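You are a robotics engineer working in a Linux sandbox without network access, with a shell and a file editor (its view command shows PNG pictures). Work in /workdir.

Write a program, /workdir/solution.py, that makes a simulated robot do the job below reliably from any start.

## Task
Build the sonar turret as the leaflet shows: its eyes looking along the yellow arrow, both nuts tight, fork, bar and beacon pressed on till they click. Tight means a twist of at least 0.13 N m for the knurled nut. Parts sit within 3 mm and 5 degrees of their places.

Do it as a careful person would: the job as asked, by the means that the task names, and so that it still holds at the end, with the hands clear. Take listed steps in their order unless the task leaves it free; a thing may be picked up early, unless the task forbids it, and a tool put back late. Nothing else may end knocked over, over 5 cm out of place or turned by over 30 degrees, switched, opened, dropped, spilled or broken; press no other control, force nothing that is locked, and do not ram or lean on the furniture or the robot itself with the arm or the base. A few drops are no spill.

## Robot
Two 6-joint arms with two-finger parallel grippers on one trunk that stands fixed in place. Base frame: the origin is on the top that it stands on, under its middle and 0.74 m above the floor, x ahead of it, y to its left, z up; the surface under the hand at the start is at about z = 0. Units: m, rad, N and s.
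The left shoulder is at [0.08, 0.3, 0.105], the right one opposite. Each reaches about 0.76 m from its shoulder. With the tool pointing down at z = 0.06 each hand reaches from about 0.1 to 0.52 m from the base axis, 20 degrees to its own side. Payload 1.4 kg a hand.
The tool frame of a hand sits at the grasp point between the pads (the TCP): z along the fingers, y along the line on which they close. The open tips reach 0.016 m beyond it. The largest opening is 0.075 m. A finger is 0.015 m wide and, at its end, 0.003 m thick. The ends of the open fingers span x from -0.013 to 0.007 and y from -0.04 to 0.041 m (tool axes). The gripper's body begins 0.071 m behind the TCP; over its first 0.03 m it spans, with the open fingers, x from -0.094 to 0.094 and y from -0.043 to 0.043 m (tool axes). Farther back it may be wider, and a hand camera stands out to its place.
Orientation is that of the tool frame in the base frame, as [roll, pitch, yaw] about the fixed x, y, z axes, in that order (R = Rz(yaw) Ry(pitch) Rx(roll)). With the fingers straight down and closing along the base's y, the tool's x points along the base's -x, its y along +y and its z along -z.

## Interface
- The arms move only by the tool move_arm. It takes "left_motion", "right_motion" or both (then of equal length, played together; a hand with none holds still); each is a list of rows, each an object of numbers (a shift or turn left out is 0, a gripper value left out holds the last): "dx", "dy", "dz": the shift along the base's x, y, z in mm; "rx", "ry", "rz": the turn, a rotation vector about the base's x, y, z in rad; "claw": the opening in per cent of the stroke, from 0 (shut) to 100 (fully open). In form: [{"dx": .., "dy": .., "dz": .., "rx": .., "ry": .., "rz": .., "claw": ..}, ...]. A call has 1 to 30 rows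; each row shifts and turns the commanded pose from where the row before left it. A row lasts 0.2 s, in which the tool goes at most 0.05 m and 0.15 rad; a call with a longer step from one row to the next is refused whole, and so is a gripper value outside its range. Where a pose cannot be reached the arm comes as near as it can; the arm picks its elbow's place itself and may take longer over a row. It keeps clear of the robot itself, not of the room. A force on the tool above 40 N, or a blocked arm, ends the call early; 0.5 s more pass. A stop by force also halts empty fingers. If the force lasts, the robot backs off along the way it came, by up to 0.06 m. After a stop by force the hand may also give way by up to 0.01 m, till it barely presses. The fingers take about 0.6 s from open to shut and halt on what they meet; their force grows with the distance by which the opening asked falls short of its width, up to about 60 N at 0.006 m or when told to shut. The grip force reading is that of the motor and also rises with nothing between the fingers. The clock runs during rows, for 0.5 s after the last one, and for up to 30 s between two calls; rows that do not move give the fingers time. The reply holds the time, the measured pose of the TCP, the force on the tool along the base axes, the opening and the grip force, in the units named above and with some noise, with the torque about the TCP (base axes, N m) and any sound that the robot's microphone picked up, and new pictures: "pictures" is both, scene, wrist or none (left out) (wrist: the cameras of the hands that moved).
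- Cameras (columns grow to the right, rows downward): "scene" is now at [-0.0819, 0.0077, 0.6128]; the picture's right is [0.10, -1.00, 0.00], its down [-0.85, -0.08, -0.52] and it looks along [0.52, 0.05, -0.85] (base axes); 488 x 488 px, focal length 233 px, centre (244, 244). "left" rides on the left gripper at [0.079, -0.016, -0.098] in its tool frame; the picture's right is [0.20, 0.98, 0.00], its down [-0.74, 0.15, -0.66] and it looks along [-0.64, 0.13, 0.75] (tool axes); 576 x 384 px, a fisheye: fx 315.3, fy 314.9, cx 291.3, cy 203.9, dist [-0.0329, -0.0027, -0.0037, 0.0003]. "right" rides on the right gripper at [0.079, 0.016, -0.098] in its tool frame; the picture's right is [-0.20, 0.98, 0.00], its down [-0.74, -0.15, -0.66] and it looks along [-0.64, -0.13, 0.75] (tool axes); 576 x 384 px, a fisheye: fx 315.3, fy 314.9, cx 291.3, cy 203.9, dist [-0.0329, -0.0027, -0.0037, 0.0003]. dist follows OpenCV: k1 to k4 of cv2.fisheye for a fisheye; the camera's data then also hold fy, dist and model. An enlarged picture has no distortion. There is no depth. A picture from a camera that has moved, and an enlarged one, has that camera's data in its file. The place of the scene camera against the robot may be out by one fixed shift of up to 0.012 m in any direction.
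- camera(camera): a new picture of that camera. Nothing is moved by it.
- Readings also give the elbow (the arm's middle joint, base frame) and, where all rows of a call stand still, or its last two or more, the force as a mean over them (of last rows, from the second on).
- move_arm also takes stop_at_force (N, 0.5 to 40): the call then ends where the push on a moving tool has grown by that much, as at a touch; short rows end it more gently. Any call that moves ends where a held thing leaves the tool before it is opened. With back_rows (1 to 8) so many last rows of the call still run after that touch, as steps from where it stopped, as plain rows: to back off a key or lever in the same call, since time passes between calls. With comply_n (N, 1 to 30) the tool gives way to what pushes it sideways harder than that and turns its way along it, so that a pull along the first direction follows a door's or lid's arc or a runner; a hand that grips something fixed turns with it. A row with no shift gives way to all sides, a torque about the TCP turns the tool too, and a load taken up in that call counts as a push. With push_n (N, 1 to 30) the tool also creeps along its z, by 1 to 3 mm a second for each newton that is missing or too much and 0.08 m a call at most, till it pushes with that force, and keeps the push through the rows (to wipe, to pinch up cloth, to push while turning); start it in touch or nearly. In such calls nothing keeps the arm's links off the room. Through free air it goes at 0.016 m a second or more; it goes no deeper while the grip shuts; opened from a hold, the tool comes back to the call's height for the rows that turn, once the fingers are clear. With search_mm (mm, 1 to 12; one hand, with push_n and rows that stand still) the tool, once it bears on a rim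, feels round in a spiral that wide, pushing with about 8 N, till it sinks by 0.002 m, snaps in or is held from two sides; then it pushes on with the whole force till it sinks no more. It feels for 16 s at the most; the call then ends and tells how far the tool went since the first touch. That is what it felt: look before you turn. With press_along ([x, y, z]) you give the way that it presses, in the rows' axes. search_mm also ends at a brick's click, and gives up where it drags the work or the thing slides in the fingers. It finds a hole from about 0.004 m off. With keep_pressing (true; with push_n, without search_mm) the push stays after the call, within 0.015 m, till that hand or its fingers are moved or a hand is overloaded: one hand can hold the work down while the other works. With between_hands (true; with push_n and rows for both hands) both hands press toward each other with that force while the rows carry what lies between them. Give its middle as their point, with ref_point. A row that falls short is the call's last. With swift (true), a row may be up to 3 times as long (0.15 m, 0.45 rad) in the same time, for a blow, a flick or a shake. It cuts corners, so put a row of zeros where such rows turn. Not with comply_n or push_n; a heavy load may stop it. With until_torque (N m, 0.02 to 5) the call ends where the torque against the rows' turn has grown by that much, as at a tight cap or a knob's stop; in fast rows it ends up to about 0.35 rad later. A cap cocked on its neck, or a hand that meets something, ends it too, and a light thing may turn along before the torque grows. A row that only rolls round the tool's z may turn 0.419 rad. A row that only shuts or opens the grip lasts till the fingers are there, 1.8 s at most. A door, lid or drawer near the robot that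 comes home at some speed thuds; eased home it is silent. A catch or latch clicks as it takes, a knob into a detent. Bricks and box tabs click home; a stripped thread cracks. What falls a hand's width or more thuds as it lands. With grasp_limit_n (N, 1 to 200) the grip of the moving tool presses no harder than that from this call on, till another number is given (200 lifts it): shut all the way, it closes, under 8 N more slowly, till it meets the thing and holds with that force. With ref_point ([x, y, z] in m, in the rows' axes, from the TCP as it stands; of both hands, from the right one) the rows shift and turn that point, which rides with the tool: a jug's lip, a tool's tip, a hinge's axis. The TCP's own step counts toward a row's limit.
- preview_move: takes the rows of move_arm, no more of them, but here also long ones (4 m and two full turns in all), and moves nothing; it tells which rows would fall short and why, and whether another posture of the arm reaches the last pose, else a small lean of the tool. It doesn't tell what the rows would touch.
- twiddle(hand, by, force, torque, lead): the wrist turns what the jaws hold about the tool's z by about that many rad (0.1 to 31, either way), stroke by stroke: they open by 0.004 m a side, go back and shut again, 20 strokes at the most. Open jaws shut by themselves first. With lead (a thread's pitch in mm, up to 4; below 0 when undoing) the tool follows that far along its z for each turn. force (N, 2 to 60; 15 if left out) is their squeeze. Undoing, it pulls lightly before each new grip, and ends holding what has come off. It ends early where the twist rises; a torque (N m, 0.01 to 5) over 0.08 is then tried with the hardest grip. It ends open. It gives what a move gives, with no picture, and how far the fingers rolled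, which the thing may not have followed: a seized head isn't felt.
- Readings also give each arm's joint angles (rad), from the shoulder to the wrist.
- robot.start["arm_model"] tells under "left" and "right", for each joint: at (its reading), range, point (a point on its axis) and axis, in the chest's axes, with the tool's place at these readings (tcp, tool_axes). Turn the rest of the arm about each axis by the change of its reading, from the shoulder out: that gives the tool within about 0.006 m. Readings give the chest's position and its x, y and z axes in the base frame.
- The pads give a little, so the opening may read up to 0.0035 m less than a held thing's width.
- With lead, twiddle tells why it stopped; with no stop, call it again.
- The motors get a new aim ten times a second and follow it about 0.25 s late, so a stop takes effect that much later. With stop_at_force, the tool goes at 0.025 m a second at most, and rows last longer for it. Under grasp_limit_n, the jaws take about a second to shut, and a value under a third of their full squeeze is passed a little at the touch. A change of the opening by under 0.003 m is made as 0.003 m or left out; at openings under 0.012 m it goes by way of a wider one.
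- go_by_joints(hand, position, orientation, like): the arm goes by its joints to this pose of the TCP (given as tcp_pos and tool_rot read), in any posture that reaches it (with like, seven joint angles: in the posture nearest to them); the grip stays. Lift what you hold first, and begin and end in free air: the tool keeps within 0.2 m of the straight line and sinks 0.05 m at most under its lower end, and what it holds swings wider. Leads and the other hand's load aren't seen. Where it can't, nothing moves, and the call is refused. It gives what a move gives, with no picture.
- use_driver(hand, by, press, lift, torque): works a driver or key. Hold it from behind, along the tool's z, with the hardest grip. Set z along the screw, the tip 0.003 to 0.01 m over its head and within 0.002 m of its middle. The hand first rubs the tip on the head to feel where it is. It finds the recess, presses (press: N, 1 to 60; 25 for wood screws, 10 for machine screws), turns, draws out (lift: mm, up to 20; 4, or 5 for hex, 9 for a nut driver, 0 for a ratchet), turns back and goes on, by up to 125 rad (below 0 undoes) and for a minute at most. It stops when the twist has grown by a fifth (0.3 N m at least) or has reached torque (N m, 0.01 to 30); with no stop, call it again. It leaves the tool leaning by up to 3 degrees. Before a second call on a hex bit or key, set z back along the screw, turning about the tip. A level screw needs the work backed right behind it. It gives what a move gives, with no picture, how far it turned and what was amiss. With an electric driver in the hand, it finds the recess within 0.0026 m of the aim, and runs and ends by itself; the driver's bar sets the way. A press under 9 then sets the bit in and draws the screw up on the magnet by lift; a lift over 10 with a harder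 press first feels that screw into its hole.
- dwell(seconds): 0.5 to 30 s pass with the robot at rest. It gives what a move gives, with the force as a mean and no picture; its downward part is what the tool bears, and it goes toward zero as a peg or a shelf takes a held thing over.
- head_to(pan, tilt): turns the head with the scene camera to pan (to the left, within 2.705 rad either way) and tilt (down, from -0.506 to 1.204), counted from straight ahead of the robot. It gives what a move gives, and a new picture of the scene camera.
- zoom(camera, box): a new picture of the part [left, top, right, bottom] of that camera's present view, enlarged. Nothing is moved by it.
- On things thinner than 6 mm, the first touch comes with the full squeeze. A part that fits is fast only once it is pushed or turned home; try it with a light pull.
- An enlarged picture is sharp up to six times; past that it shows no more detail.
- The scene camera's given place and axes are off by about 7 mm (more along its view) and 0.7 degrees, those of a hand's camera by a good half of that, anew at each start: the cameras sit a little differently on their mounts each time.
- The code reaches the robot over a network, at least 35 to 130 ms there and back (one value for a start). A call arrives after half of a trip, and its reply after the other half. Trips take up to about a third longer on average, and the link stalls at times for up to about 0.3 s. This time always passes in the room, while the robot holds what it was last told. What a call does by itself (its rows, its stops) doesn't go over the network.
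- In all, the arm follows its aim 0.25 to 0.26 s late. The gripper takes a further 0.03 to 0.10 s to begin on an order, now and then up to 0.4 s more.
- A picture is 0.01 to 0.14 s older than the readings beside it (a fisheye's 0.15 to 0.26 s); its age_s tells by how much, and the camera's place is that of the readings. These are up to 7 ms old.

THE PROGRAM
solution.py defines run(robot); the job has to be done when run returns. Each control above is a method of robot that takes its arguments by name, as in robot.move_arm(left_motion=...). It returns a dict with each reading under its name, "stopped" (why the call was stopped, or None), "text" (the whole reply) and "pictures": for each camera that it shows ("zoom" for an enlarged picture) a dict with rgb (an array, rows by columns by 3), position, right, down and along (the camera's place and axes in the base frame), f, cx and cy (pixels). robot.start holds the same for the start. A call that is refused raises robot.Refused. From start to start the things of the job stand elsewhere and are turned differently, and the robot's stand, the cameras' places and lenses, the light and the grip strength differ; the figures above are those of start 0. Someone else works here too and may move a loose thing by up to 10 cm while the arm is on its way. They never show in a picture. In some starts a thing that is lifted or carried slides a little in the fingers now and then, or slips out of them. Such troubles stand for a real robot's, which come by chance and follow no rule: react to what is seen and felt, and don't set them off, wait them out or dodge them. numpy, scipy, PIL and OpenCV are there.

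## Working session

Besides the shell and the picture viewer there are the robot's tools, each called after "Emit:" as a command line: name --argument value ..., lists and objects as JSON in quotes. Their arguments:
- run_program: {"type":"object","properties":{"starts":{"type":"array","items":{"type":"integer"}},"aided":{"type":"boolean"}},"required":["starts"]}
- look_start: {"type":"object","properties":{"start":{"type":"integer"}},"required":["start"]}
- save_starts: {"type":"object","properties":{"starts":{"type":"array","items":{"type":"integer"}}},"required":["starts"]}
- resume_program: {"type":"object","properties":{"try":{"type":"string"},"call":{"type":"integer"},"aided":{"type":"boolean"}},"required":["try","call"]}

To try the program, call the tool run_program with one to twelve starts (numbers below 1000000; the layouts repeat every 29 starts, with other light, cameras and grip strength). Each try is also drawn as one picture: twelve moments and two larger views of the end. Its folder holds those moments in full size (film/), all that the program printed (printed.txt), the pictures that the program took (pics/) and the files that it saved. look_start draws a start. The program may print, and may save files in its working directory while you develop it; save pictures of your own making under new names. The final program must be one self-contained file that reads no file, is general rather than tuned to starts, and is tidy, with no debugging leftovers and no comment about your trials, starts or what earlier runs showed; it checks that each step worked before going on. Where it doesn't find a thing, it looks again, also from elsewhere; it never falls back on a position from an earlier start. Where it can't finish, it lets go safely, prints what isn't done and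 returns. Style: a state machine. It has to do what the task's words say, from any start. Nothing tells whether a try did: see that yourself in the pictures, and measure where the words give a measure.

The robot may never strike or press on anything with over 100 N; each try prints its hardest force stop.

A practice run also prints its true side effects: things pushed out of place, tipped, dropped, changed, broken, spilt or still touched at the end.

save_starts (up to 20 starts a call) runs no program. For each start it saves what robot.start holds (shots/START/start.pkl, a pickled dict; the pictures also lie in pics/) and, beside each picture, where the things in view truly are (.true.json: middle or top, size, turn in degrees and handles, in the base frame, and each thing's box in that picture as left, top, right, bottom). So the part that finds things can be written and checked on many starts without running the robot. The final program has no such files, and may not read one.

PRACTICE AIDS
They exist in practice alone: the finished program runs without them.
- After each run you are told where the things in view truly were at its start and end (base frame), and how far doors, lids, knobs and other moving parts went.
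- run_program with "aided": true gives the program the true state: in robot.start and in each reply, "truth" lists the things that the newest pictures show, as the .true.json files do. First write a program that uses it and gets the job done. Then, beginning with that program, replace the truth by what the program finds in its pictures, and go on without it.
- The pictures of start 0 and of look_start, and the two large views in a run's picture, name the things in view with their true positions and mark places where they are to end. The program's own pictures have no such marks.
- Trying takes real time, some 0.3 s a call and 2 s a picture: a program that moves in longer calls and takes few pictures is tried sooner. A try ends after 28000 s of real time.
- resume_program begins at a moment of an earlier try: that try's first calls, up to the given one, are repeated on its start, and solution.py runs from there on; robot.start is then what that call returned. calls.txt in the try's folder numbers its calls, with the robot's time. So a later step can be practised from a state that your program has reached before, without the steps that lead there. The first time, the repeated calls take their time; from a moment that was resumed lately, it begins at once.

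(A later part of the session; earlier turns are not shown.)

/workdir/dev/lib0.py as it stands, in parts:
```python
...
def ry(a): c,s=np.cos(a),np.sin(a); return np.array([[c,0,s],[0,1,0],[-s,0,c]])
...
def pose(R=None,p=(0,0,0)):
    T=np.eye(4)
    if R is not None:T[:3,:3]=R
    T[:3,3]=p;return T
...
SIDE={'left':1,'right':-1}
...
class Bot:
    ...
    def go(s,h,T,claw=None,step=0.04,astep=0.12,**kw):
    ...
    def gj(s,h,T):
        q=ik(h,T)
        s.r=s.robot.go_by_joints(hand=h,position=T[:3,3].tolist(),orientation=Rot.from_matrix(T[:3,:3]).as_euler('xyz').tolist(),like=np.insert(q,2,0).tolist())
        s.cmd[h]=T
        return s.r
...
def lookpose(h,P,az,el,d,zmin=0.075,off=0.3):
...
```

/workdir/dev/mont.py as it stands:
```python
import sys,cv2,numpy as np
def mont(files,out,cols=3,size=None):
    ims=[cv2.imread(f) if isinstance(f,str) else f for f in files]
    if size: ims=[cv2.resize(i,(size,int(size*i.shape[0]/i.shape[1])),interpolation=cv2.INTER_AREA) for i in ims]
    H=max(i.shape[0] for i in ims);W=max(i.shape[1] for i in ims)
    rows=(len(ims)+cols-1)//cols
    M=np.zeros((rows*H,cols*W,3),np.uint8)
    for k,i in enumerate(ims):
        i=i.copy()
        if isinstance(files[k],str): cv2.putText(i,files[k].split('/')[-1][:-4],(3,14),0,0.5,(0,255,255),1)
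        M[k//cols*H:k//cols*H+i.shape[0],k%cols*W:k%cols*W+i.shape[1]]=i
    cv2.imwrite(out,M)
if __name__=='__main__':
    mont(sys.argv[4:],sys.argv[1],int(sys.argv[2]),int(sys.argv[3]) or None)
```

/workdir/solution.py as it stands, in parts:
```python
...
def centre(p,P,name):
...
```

View /workdir/pics/m1.png

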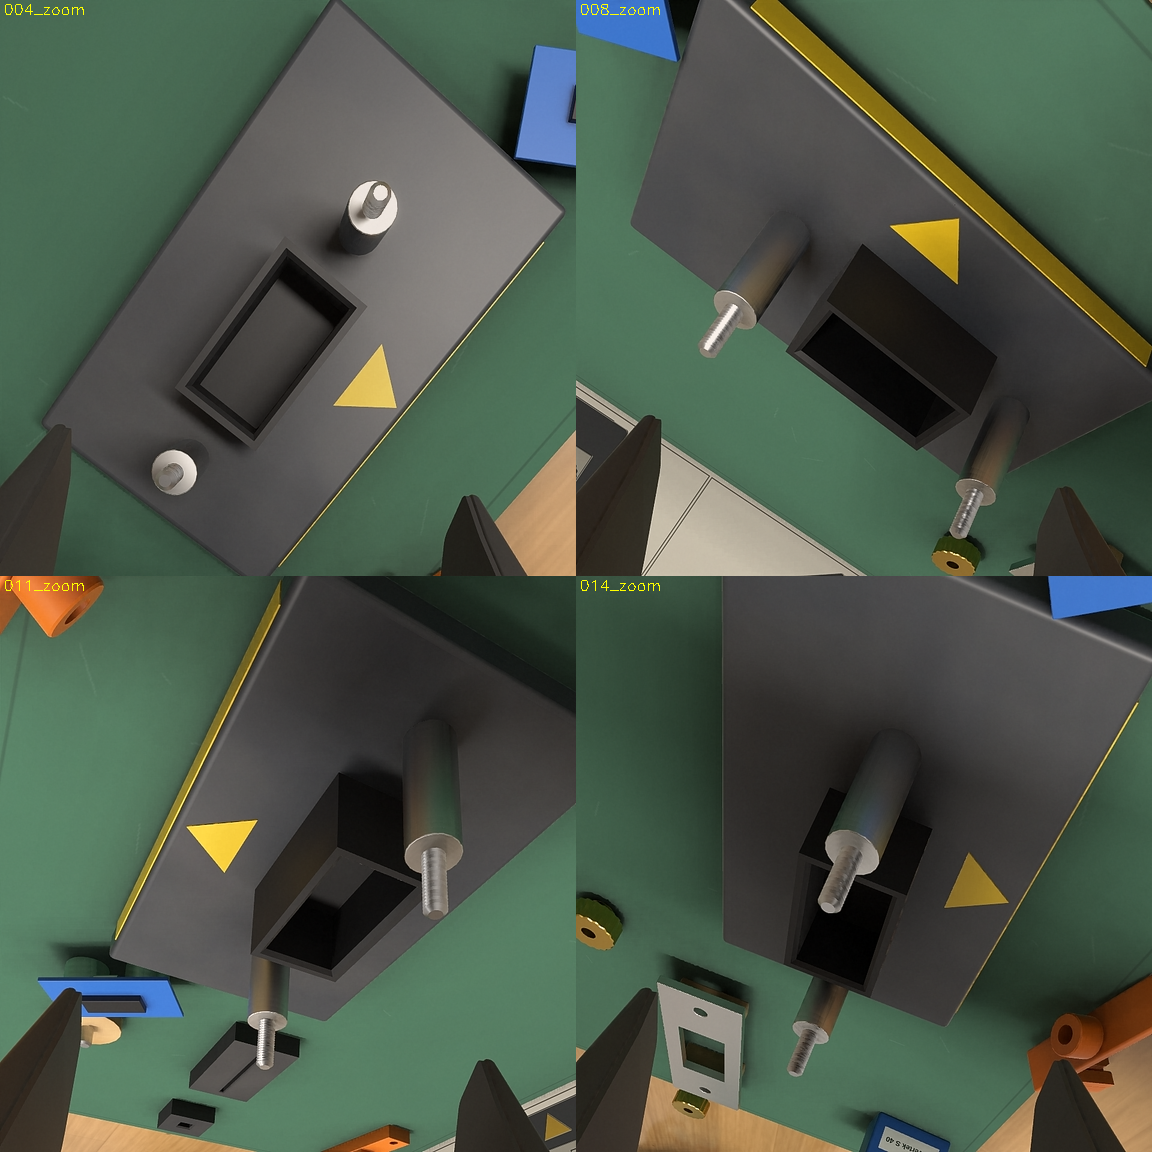

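View /workdir/pics/m2.png

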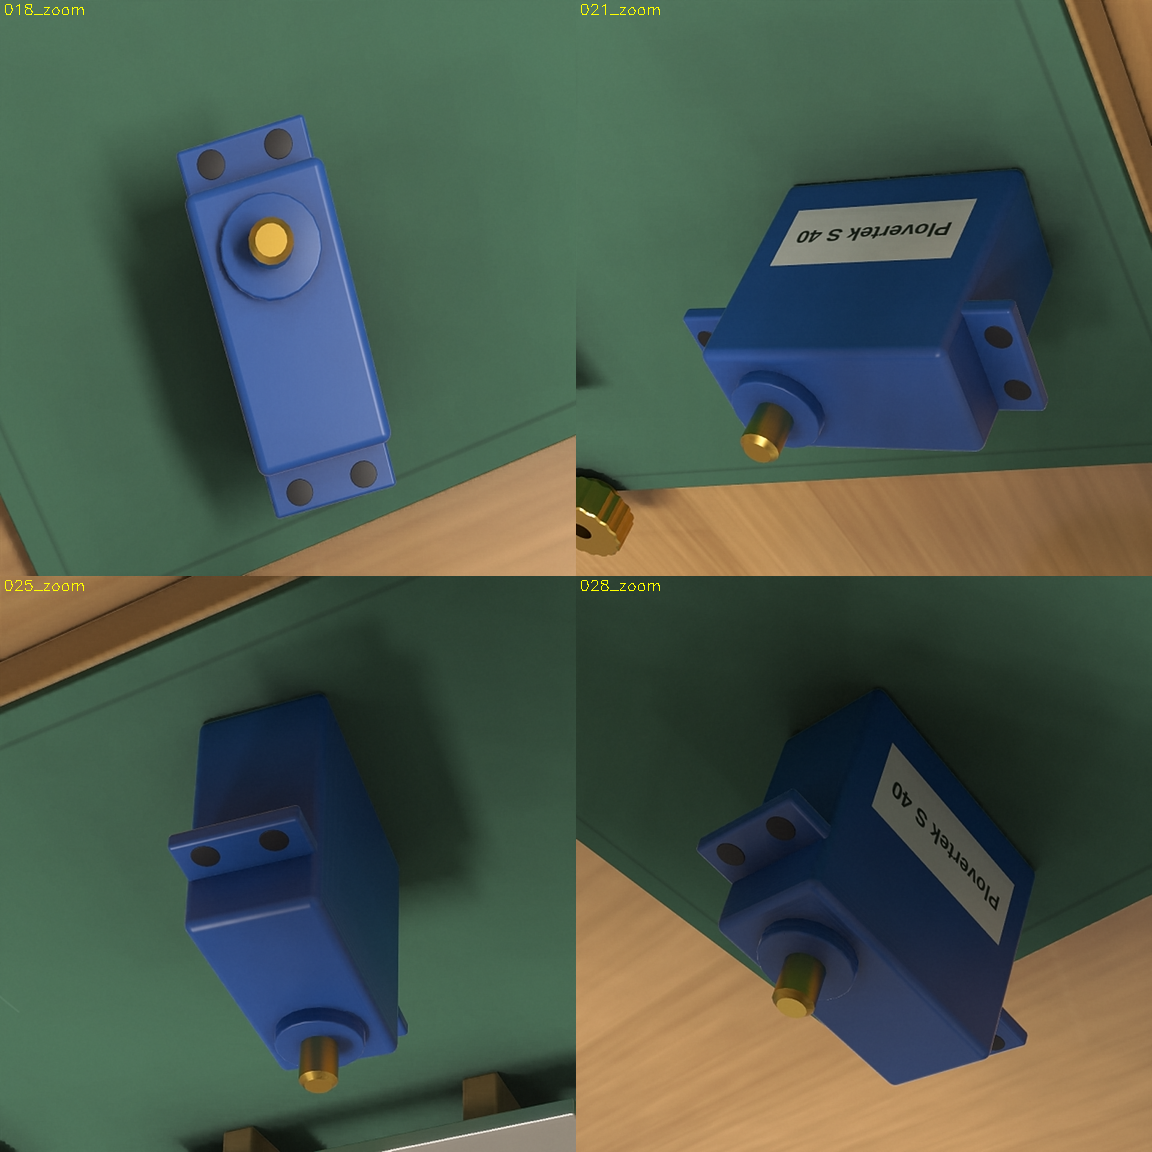

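View /workdir/pics/m3.png

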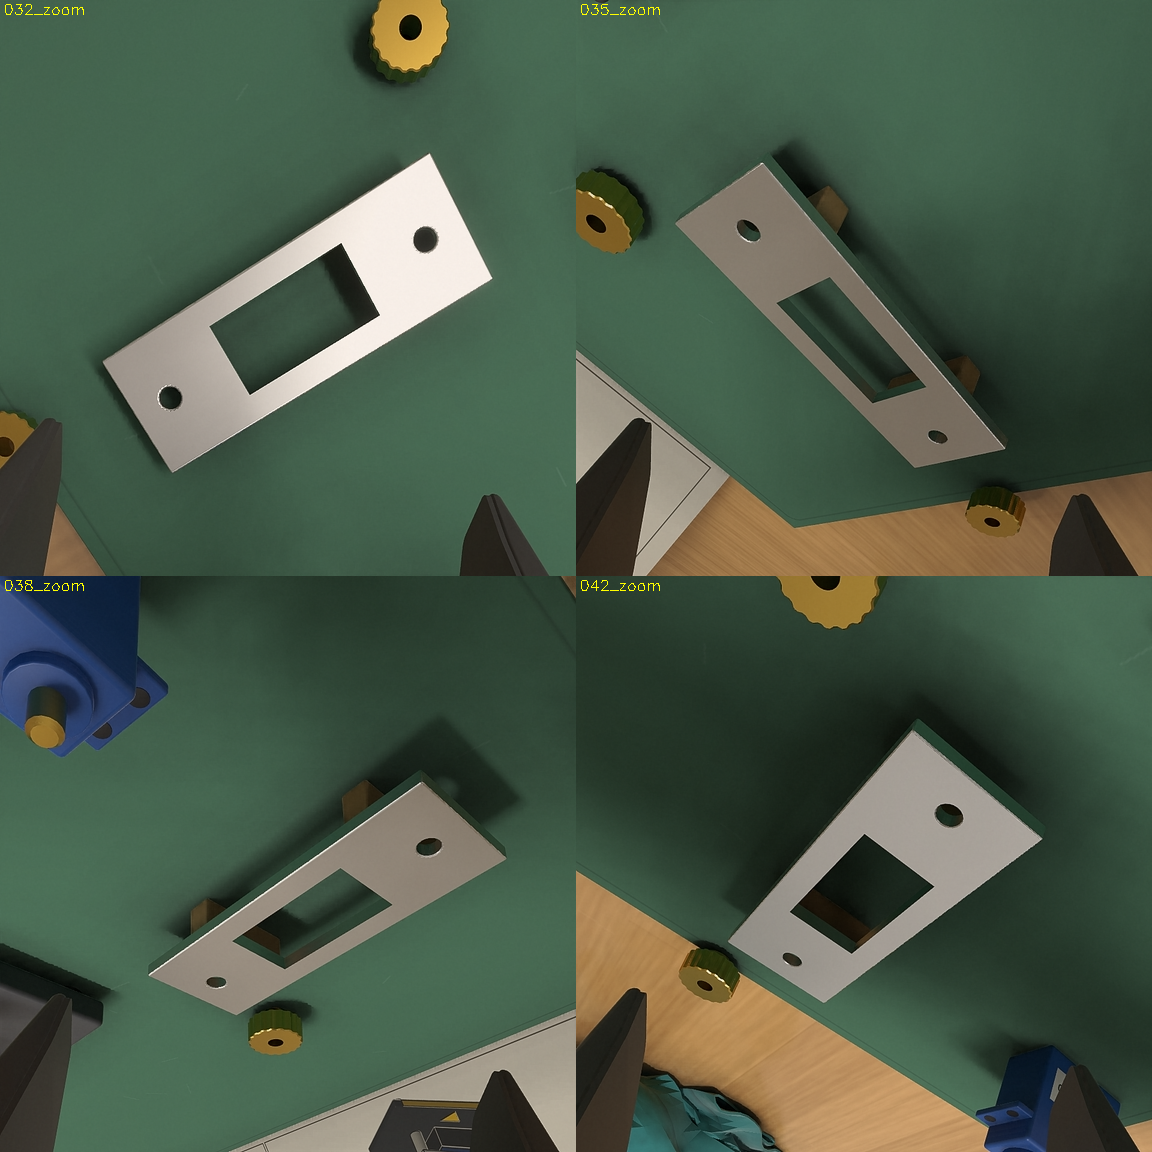

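View /workdir/pics/m4.png

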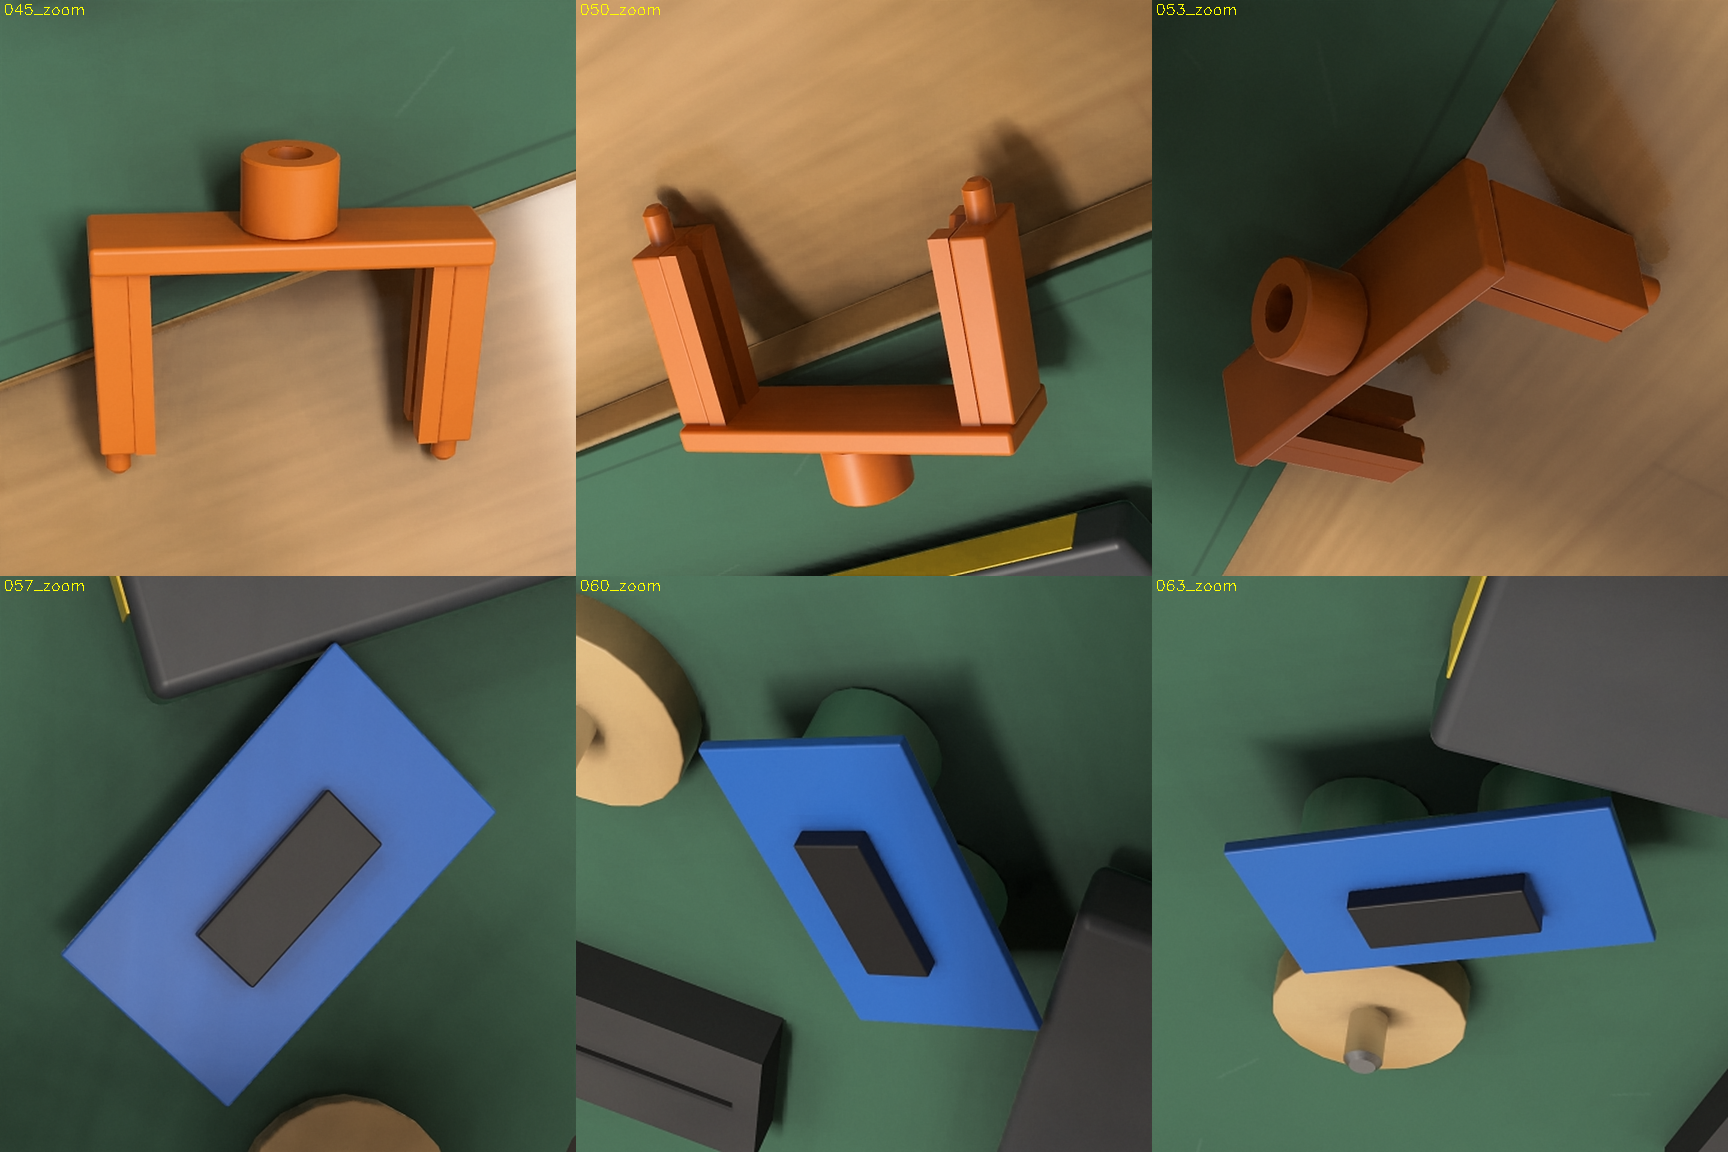

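View /workdir/pics/m5.png

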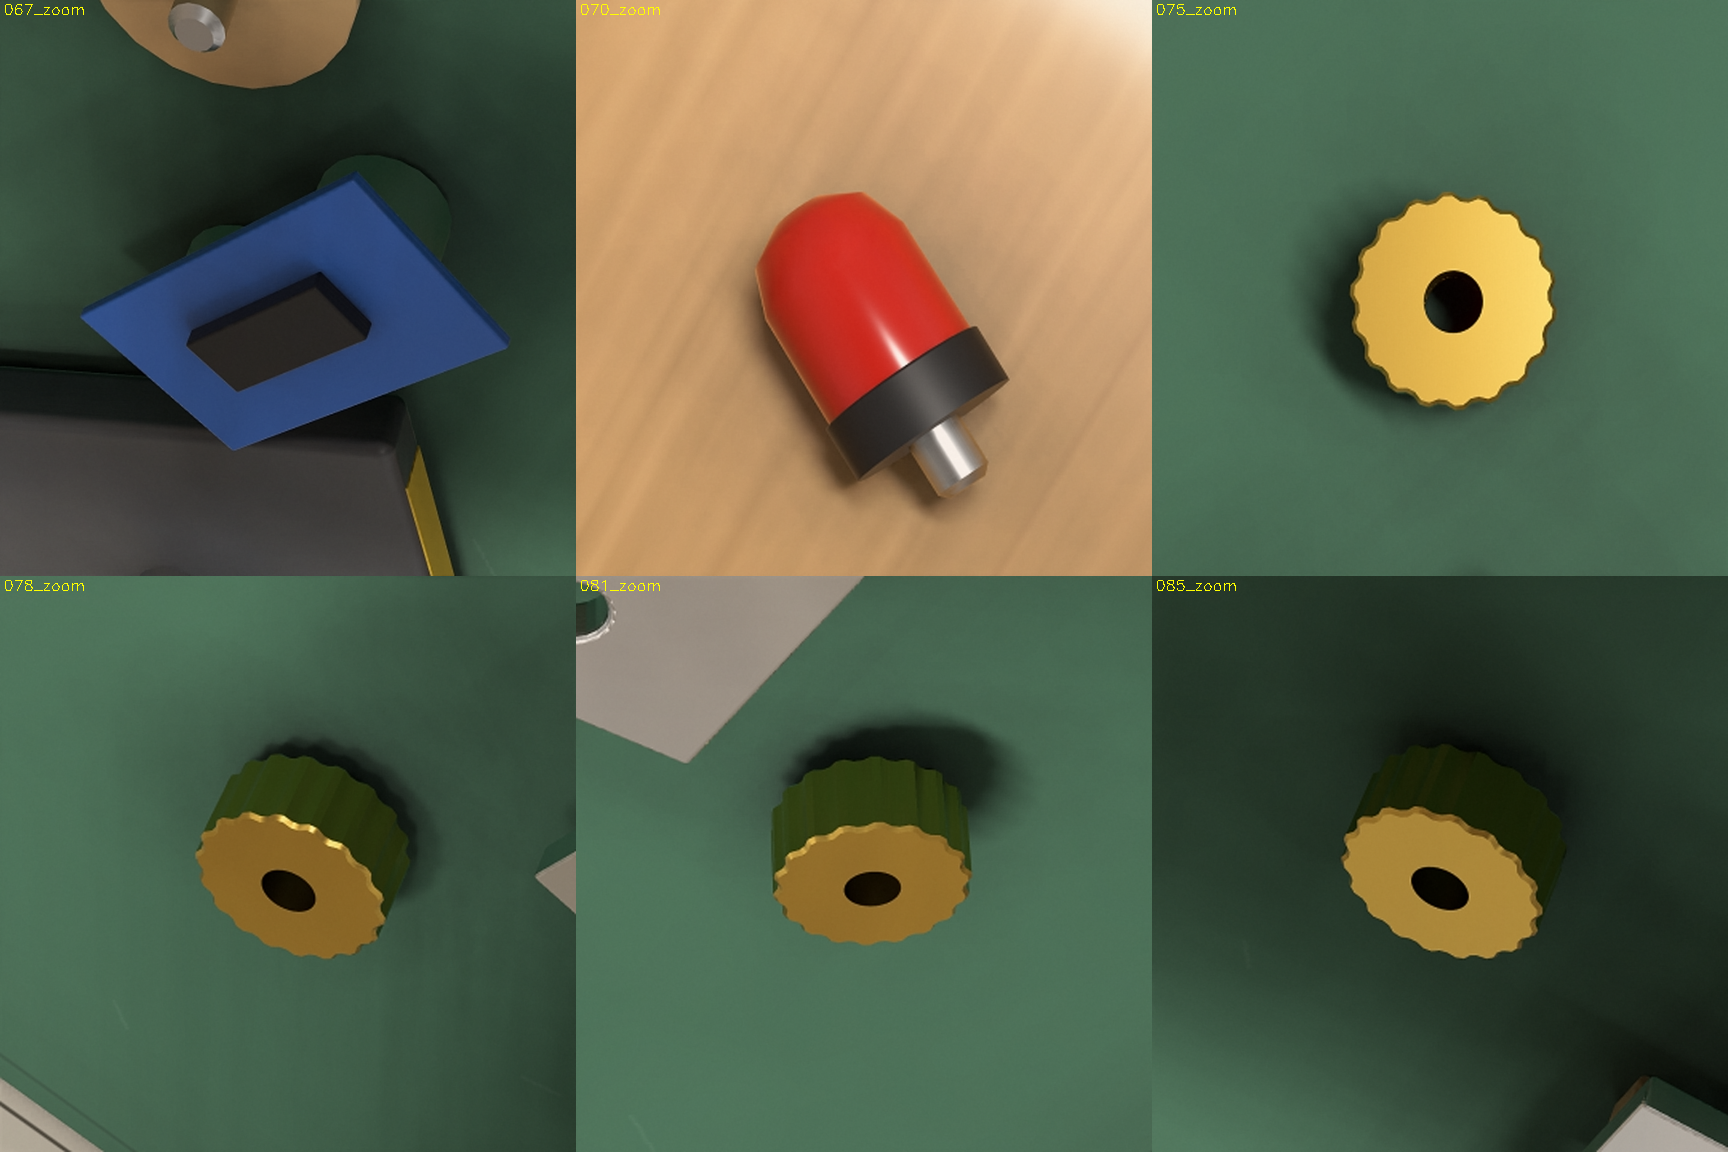

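```bash
cd /workdir; python3 - <<'E'
s=open('solution.py').read()
s=s[:s.index('def run')]+'''
def shots(robot,b,h,P,name,d,w,views):
    a0=np.arctan2(0.3*SIDE[h]-P[1],0.06-P[0])
    for da,el in views:
        for dd in (0,0.02,0.04,0.06):
            T=lookpose(h,P,a0+da,el,d+dd,zmin=0.08)
            if T is not None:break
        if T is None: print(name,da,el,'none');continue
        try:b.gj(h,T)
        except robot.Refused as e: print(e);continue
        p=robot.move_arm(**{h+'_motion':[{}]},pictures='wrist')['pictures'][h];u,v=centre(p,P,name)
        ww=w*d/(d+dd)
        r=robot.zoom(camera=h,box=[max(0,int(u-ww/2)),max(0,int(v-ww/2)),int(u+ww/2),int(v+ww/2)])
def run(robot):
    b=Bot(robot);h='left'
    th={t['name']:t for t in robot.start['truth']}
    home={h:pose(ry(-0.5)@np.diag([-1,1,-1]),(0.3,0.3*SIDE[h],0.2)) for h in SIDE}
    b.go(h,home[h])
    shots(robot,b,'left',th['top bar']['centre'],'top bar',0.2,120,((0,1.5),(0,0.65),(-1.3,0.65),(1.3,0.65)))
    # leaflet
    P=np.array(th['leaflet']['centre']);ax=np.array([-1,-1,0])/2**.5;n=np.array([-1,1,0])/2**.5
    T=lookpose('left',P,np.radians(135),0.6,0.3,off=0.2)
    b.gj('left',T);p=robot.move_arm(left_motion=[{}],pictures='wrist')['pictures']['left']
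    for box in ((150,0,300,150),(280,0,430,150),(150,120,290,260),(290,120,430,260)):
        robot.zoom(camera='left',box=list(box))
    b.gj('left',home['left'])
    shots(robot,b,'right',th['sonar sensor']['centre'],'sonar',0.2,100,((0,1.5),(0,0.65),(-1.3,0.65),(1.3,0.65),(2,0.8),(-2,0.8)))
    shots(robot,b,'right',th['red beacon']['centre'],'beacon',0.2,80,((0,1.5),(0,0.65),(1.3,0.65)))
    shots(robot,b,'right',th['sensor fork']['centre'],'fork',0.2,120,((0,1.5),(0,0.65),(-1.2,0.65),(.6,0.65)))
'''
open('solution.py','w').write(s)
E
```

```text
(no output)
```

Emit:
run_program --starts '[1]' --aided true

```text
start 1: the program ran to its end; ended at 41 s after 54 calls; force stops 0; side effects: none; picture: runs/008_start1/film.png
truly, at the start (base frame, m): turret foot middle [0.309, 0.108, 0.041], turned -135.0 degrees; blue pan servo middle [0.467, 0.104, 0.034], turned -116.0 degrees; clamp plate middle [0.458, 0.186, 0.025], turned -135.0 degrees; sonar sensor middle [0.227, -0.108, 0.022], turned -130.0 degrees; knurled nut middle [0.261, 0.273, 0.006], turned 81.0 degrees; sensor fork middle [0.382, -0.022, 0.018], turned -139.0 degrees; top bar middle [0.246, 0.165, 0.019], turned -148.0 degrees; red beacon middle [0.288, -0.097, 0.02], turned -56.0 degrees; turret parts board middle [0.341, 0.077, 0.013], turned -135.0 degrees; leaflet middle [0.504, -0.087, 0.133], turned -135.0 degrees; teal club t-shirt middle [0.695, 0.439, 0.043], its own corners (two of the hem, then the upper outer ends) [[0.779, 0.532, 0.009], [0.692, 0.413, 0.002], [0.69, 0.582, 0.003], [0.797, 0.453, 0.001]], the middle of its top edge [0.583, 0.367, 0.011], 13% lying open
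truly, at the end (base frame, m): turret foot middle [0.309, 0.108, 0.041], turned -135.0 degrees; blue pan servo middle [0.467, 0.104, 0.034], turned -116.0 degrees; clamp plate middle [0.458, 0.186, 0.025], turned -135.0 degrees; sonar sensor middle [0.227, -0.108, 0.022], turned -130.0 degrees; knurled nut middle [0.261, 0.273, 0.006], turned 81.0 degrees; sensor fork middle [0.382, -0.022, 0.018], turned -139.0 degrees; top bar middle [0.246, 0.165, 0.019], turned -148.0 degrees; red beacon middle [0.288, -0.097, 0.02], turned -56.0 degrees; turret parts board middle [0.341, 0.077, 0.013], turned -135.0 degrees; leaflet middle [0.627, 0.015, 0.133], turned -132.0 degrees; teal club t-shirt middle [0.695, 0.439, 0.043], its own corners (two of the hem, then the upper outer ends) [[0.779, 0.532, 0.009], [0.692, 0.413, 0.002], [0.69, 0.582, 0.003], [0.797, 0.453, 0.001]], the middle of its top edge [0.583, 0.367, 0.011], 13% lying open
it found no way there; nothing moved
sonar 2 0.8 none
```

View /workdir/runs/008_start1/film.png

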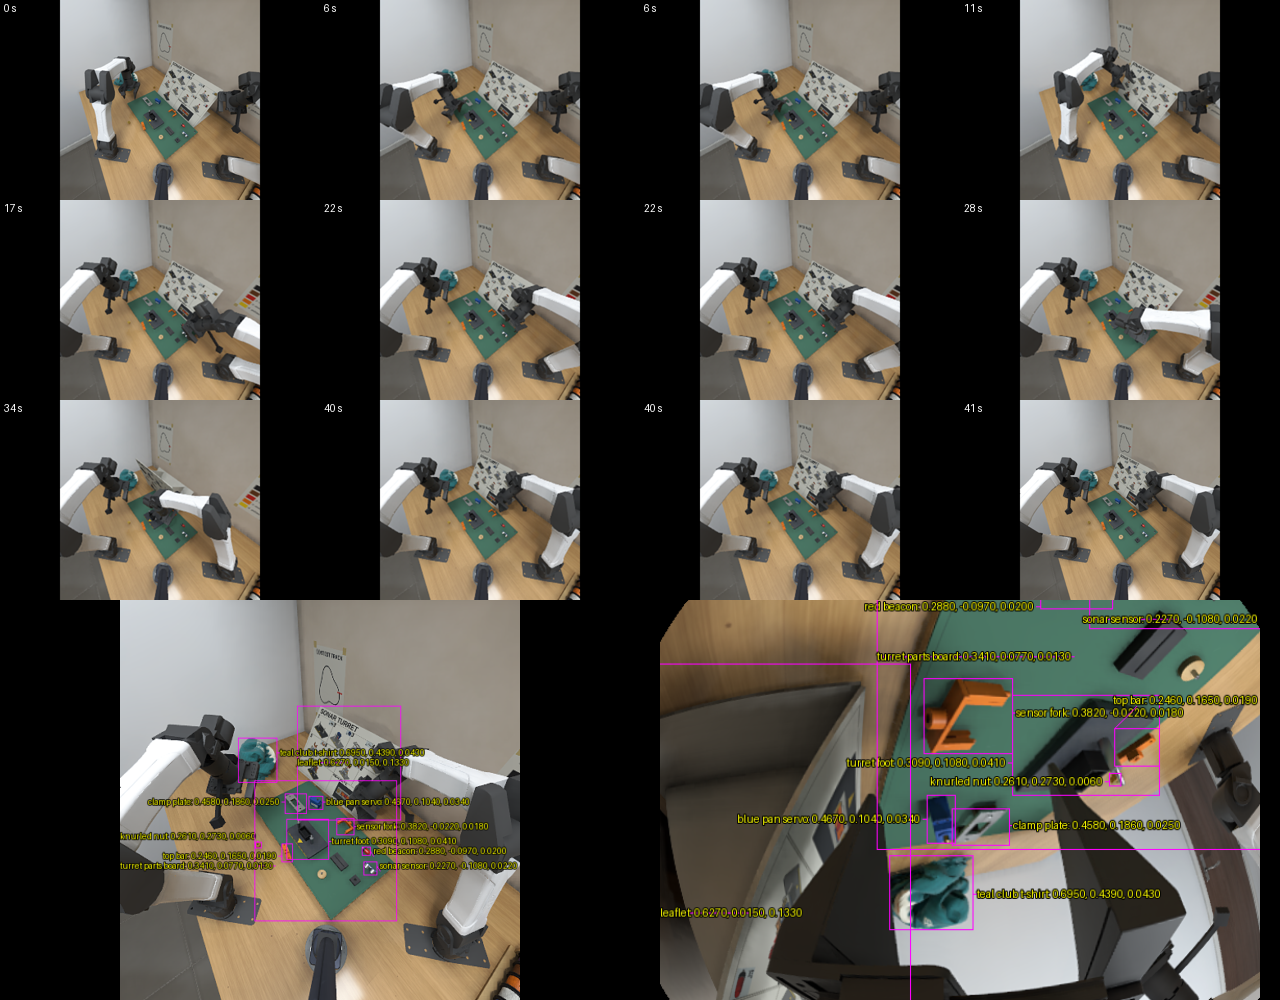

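```bash
cd /workdir; Z=($(ls runs/008_start1/pics/*zoom.png)); echo ${#Z[@]}; python3 dev/mont.py pics/m1.png 2 0 ${Z[@]:0:4}; python3 dev/mont.py pics/m2.png 2 0 ${Z[@]:3:4};python3 dev/mont.py pics/m3.png 4 480 ${Z[@]:7:12}
```

```text
19
```

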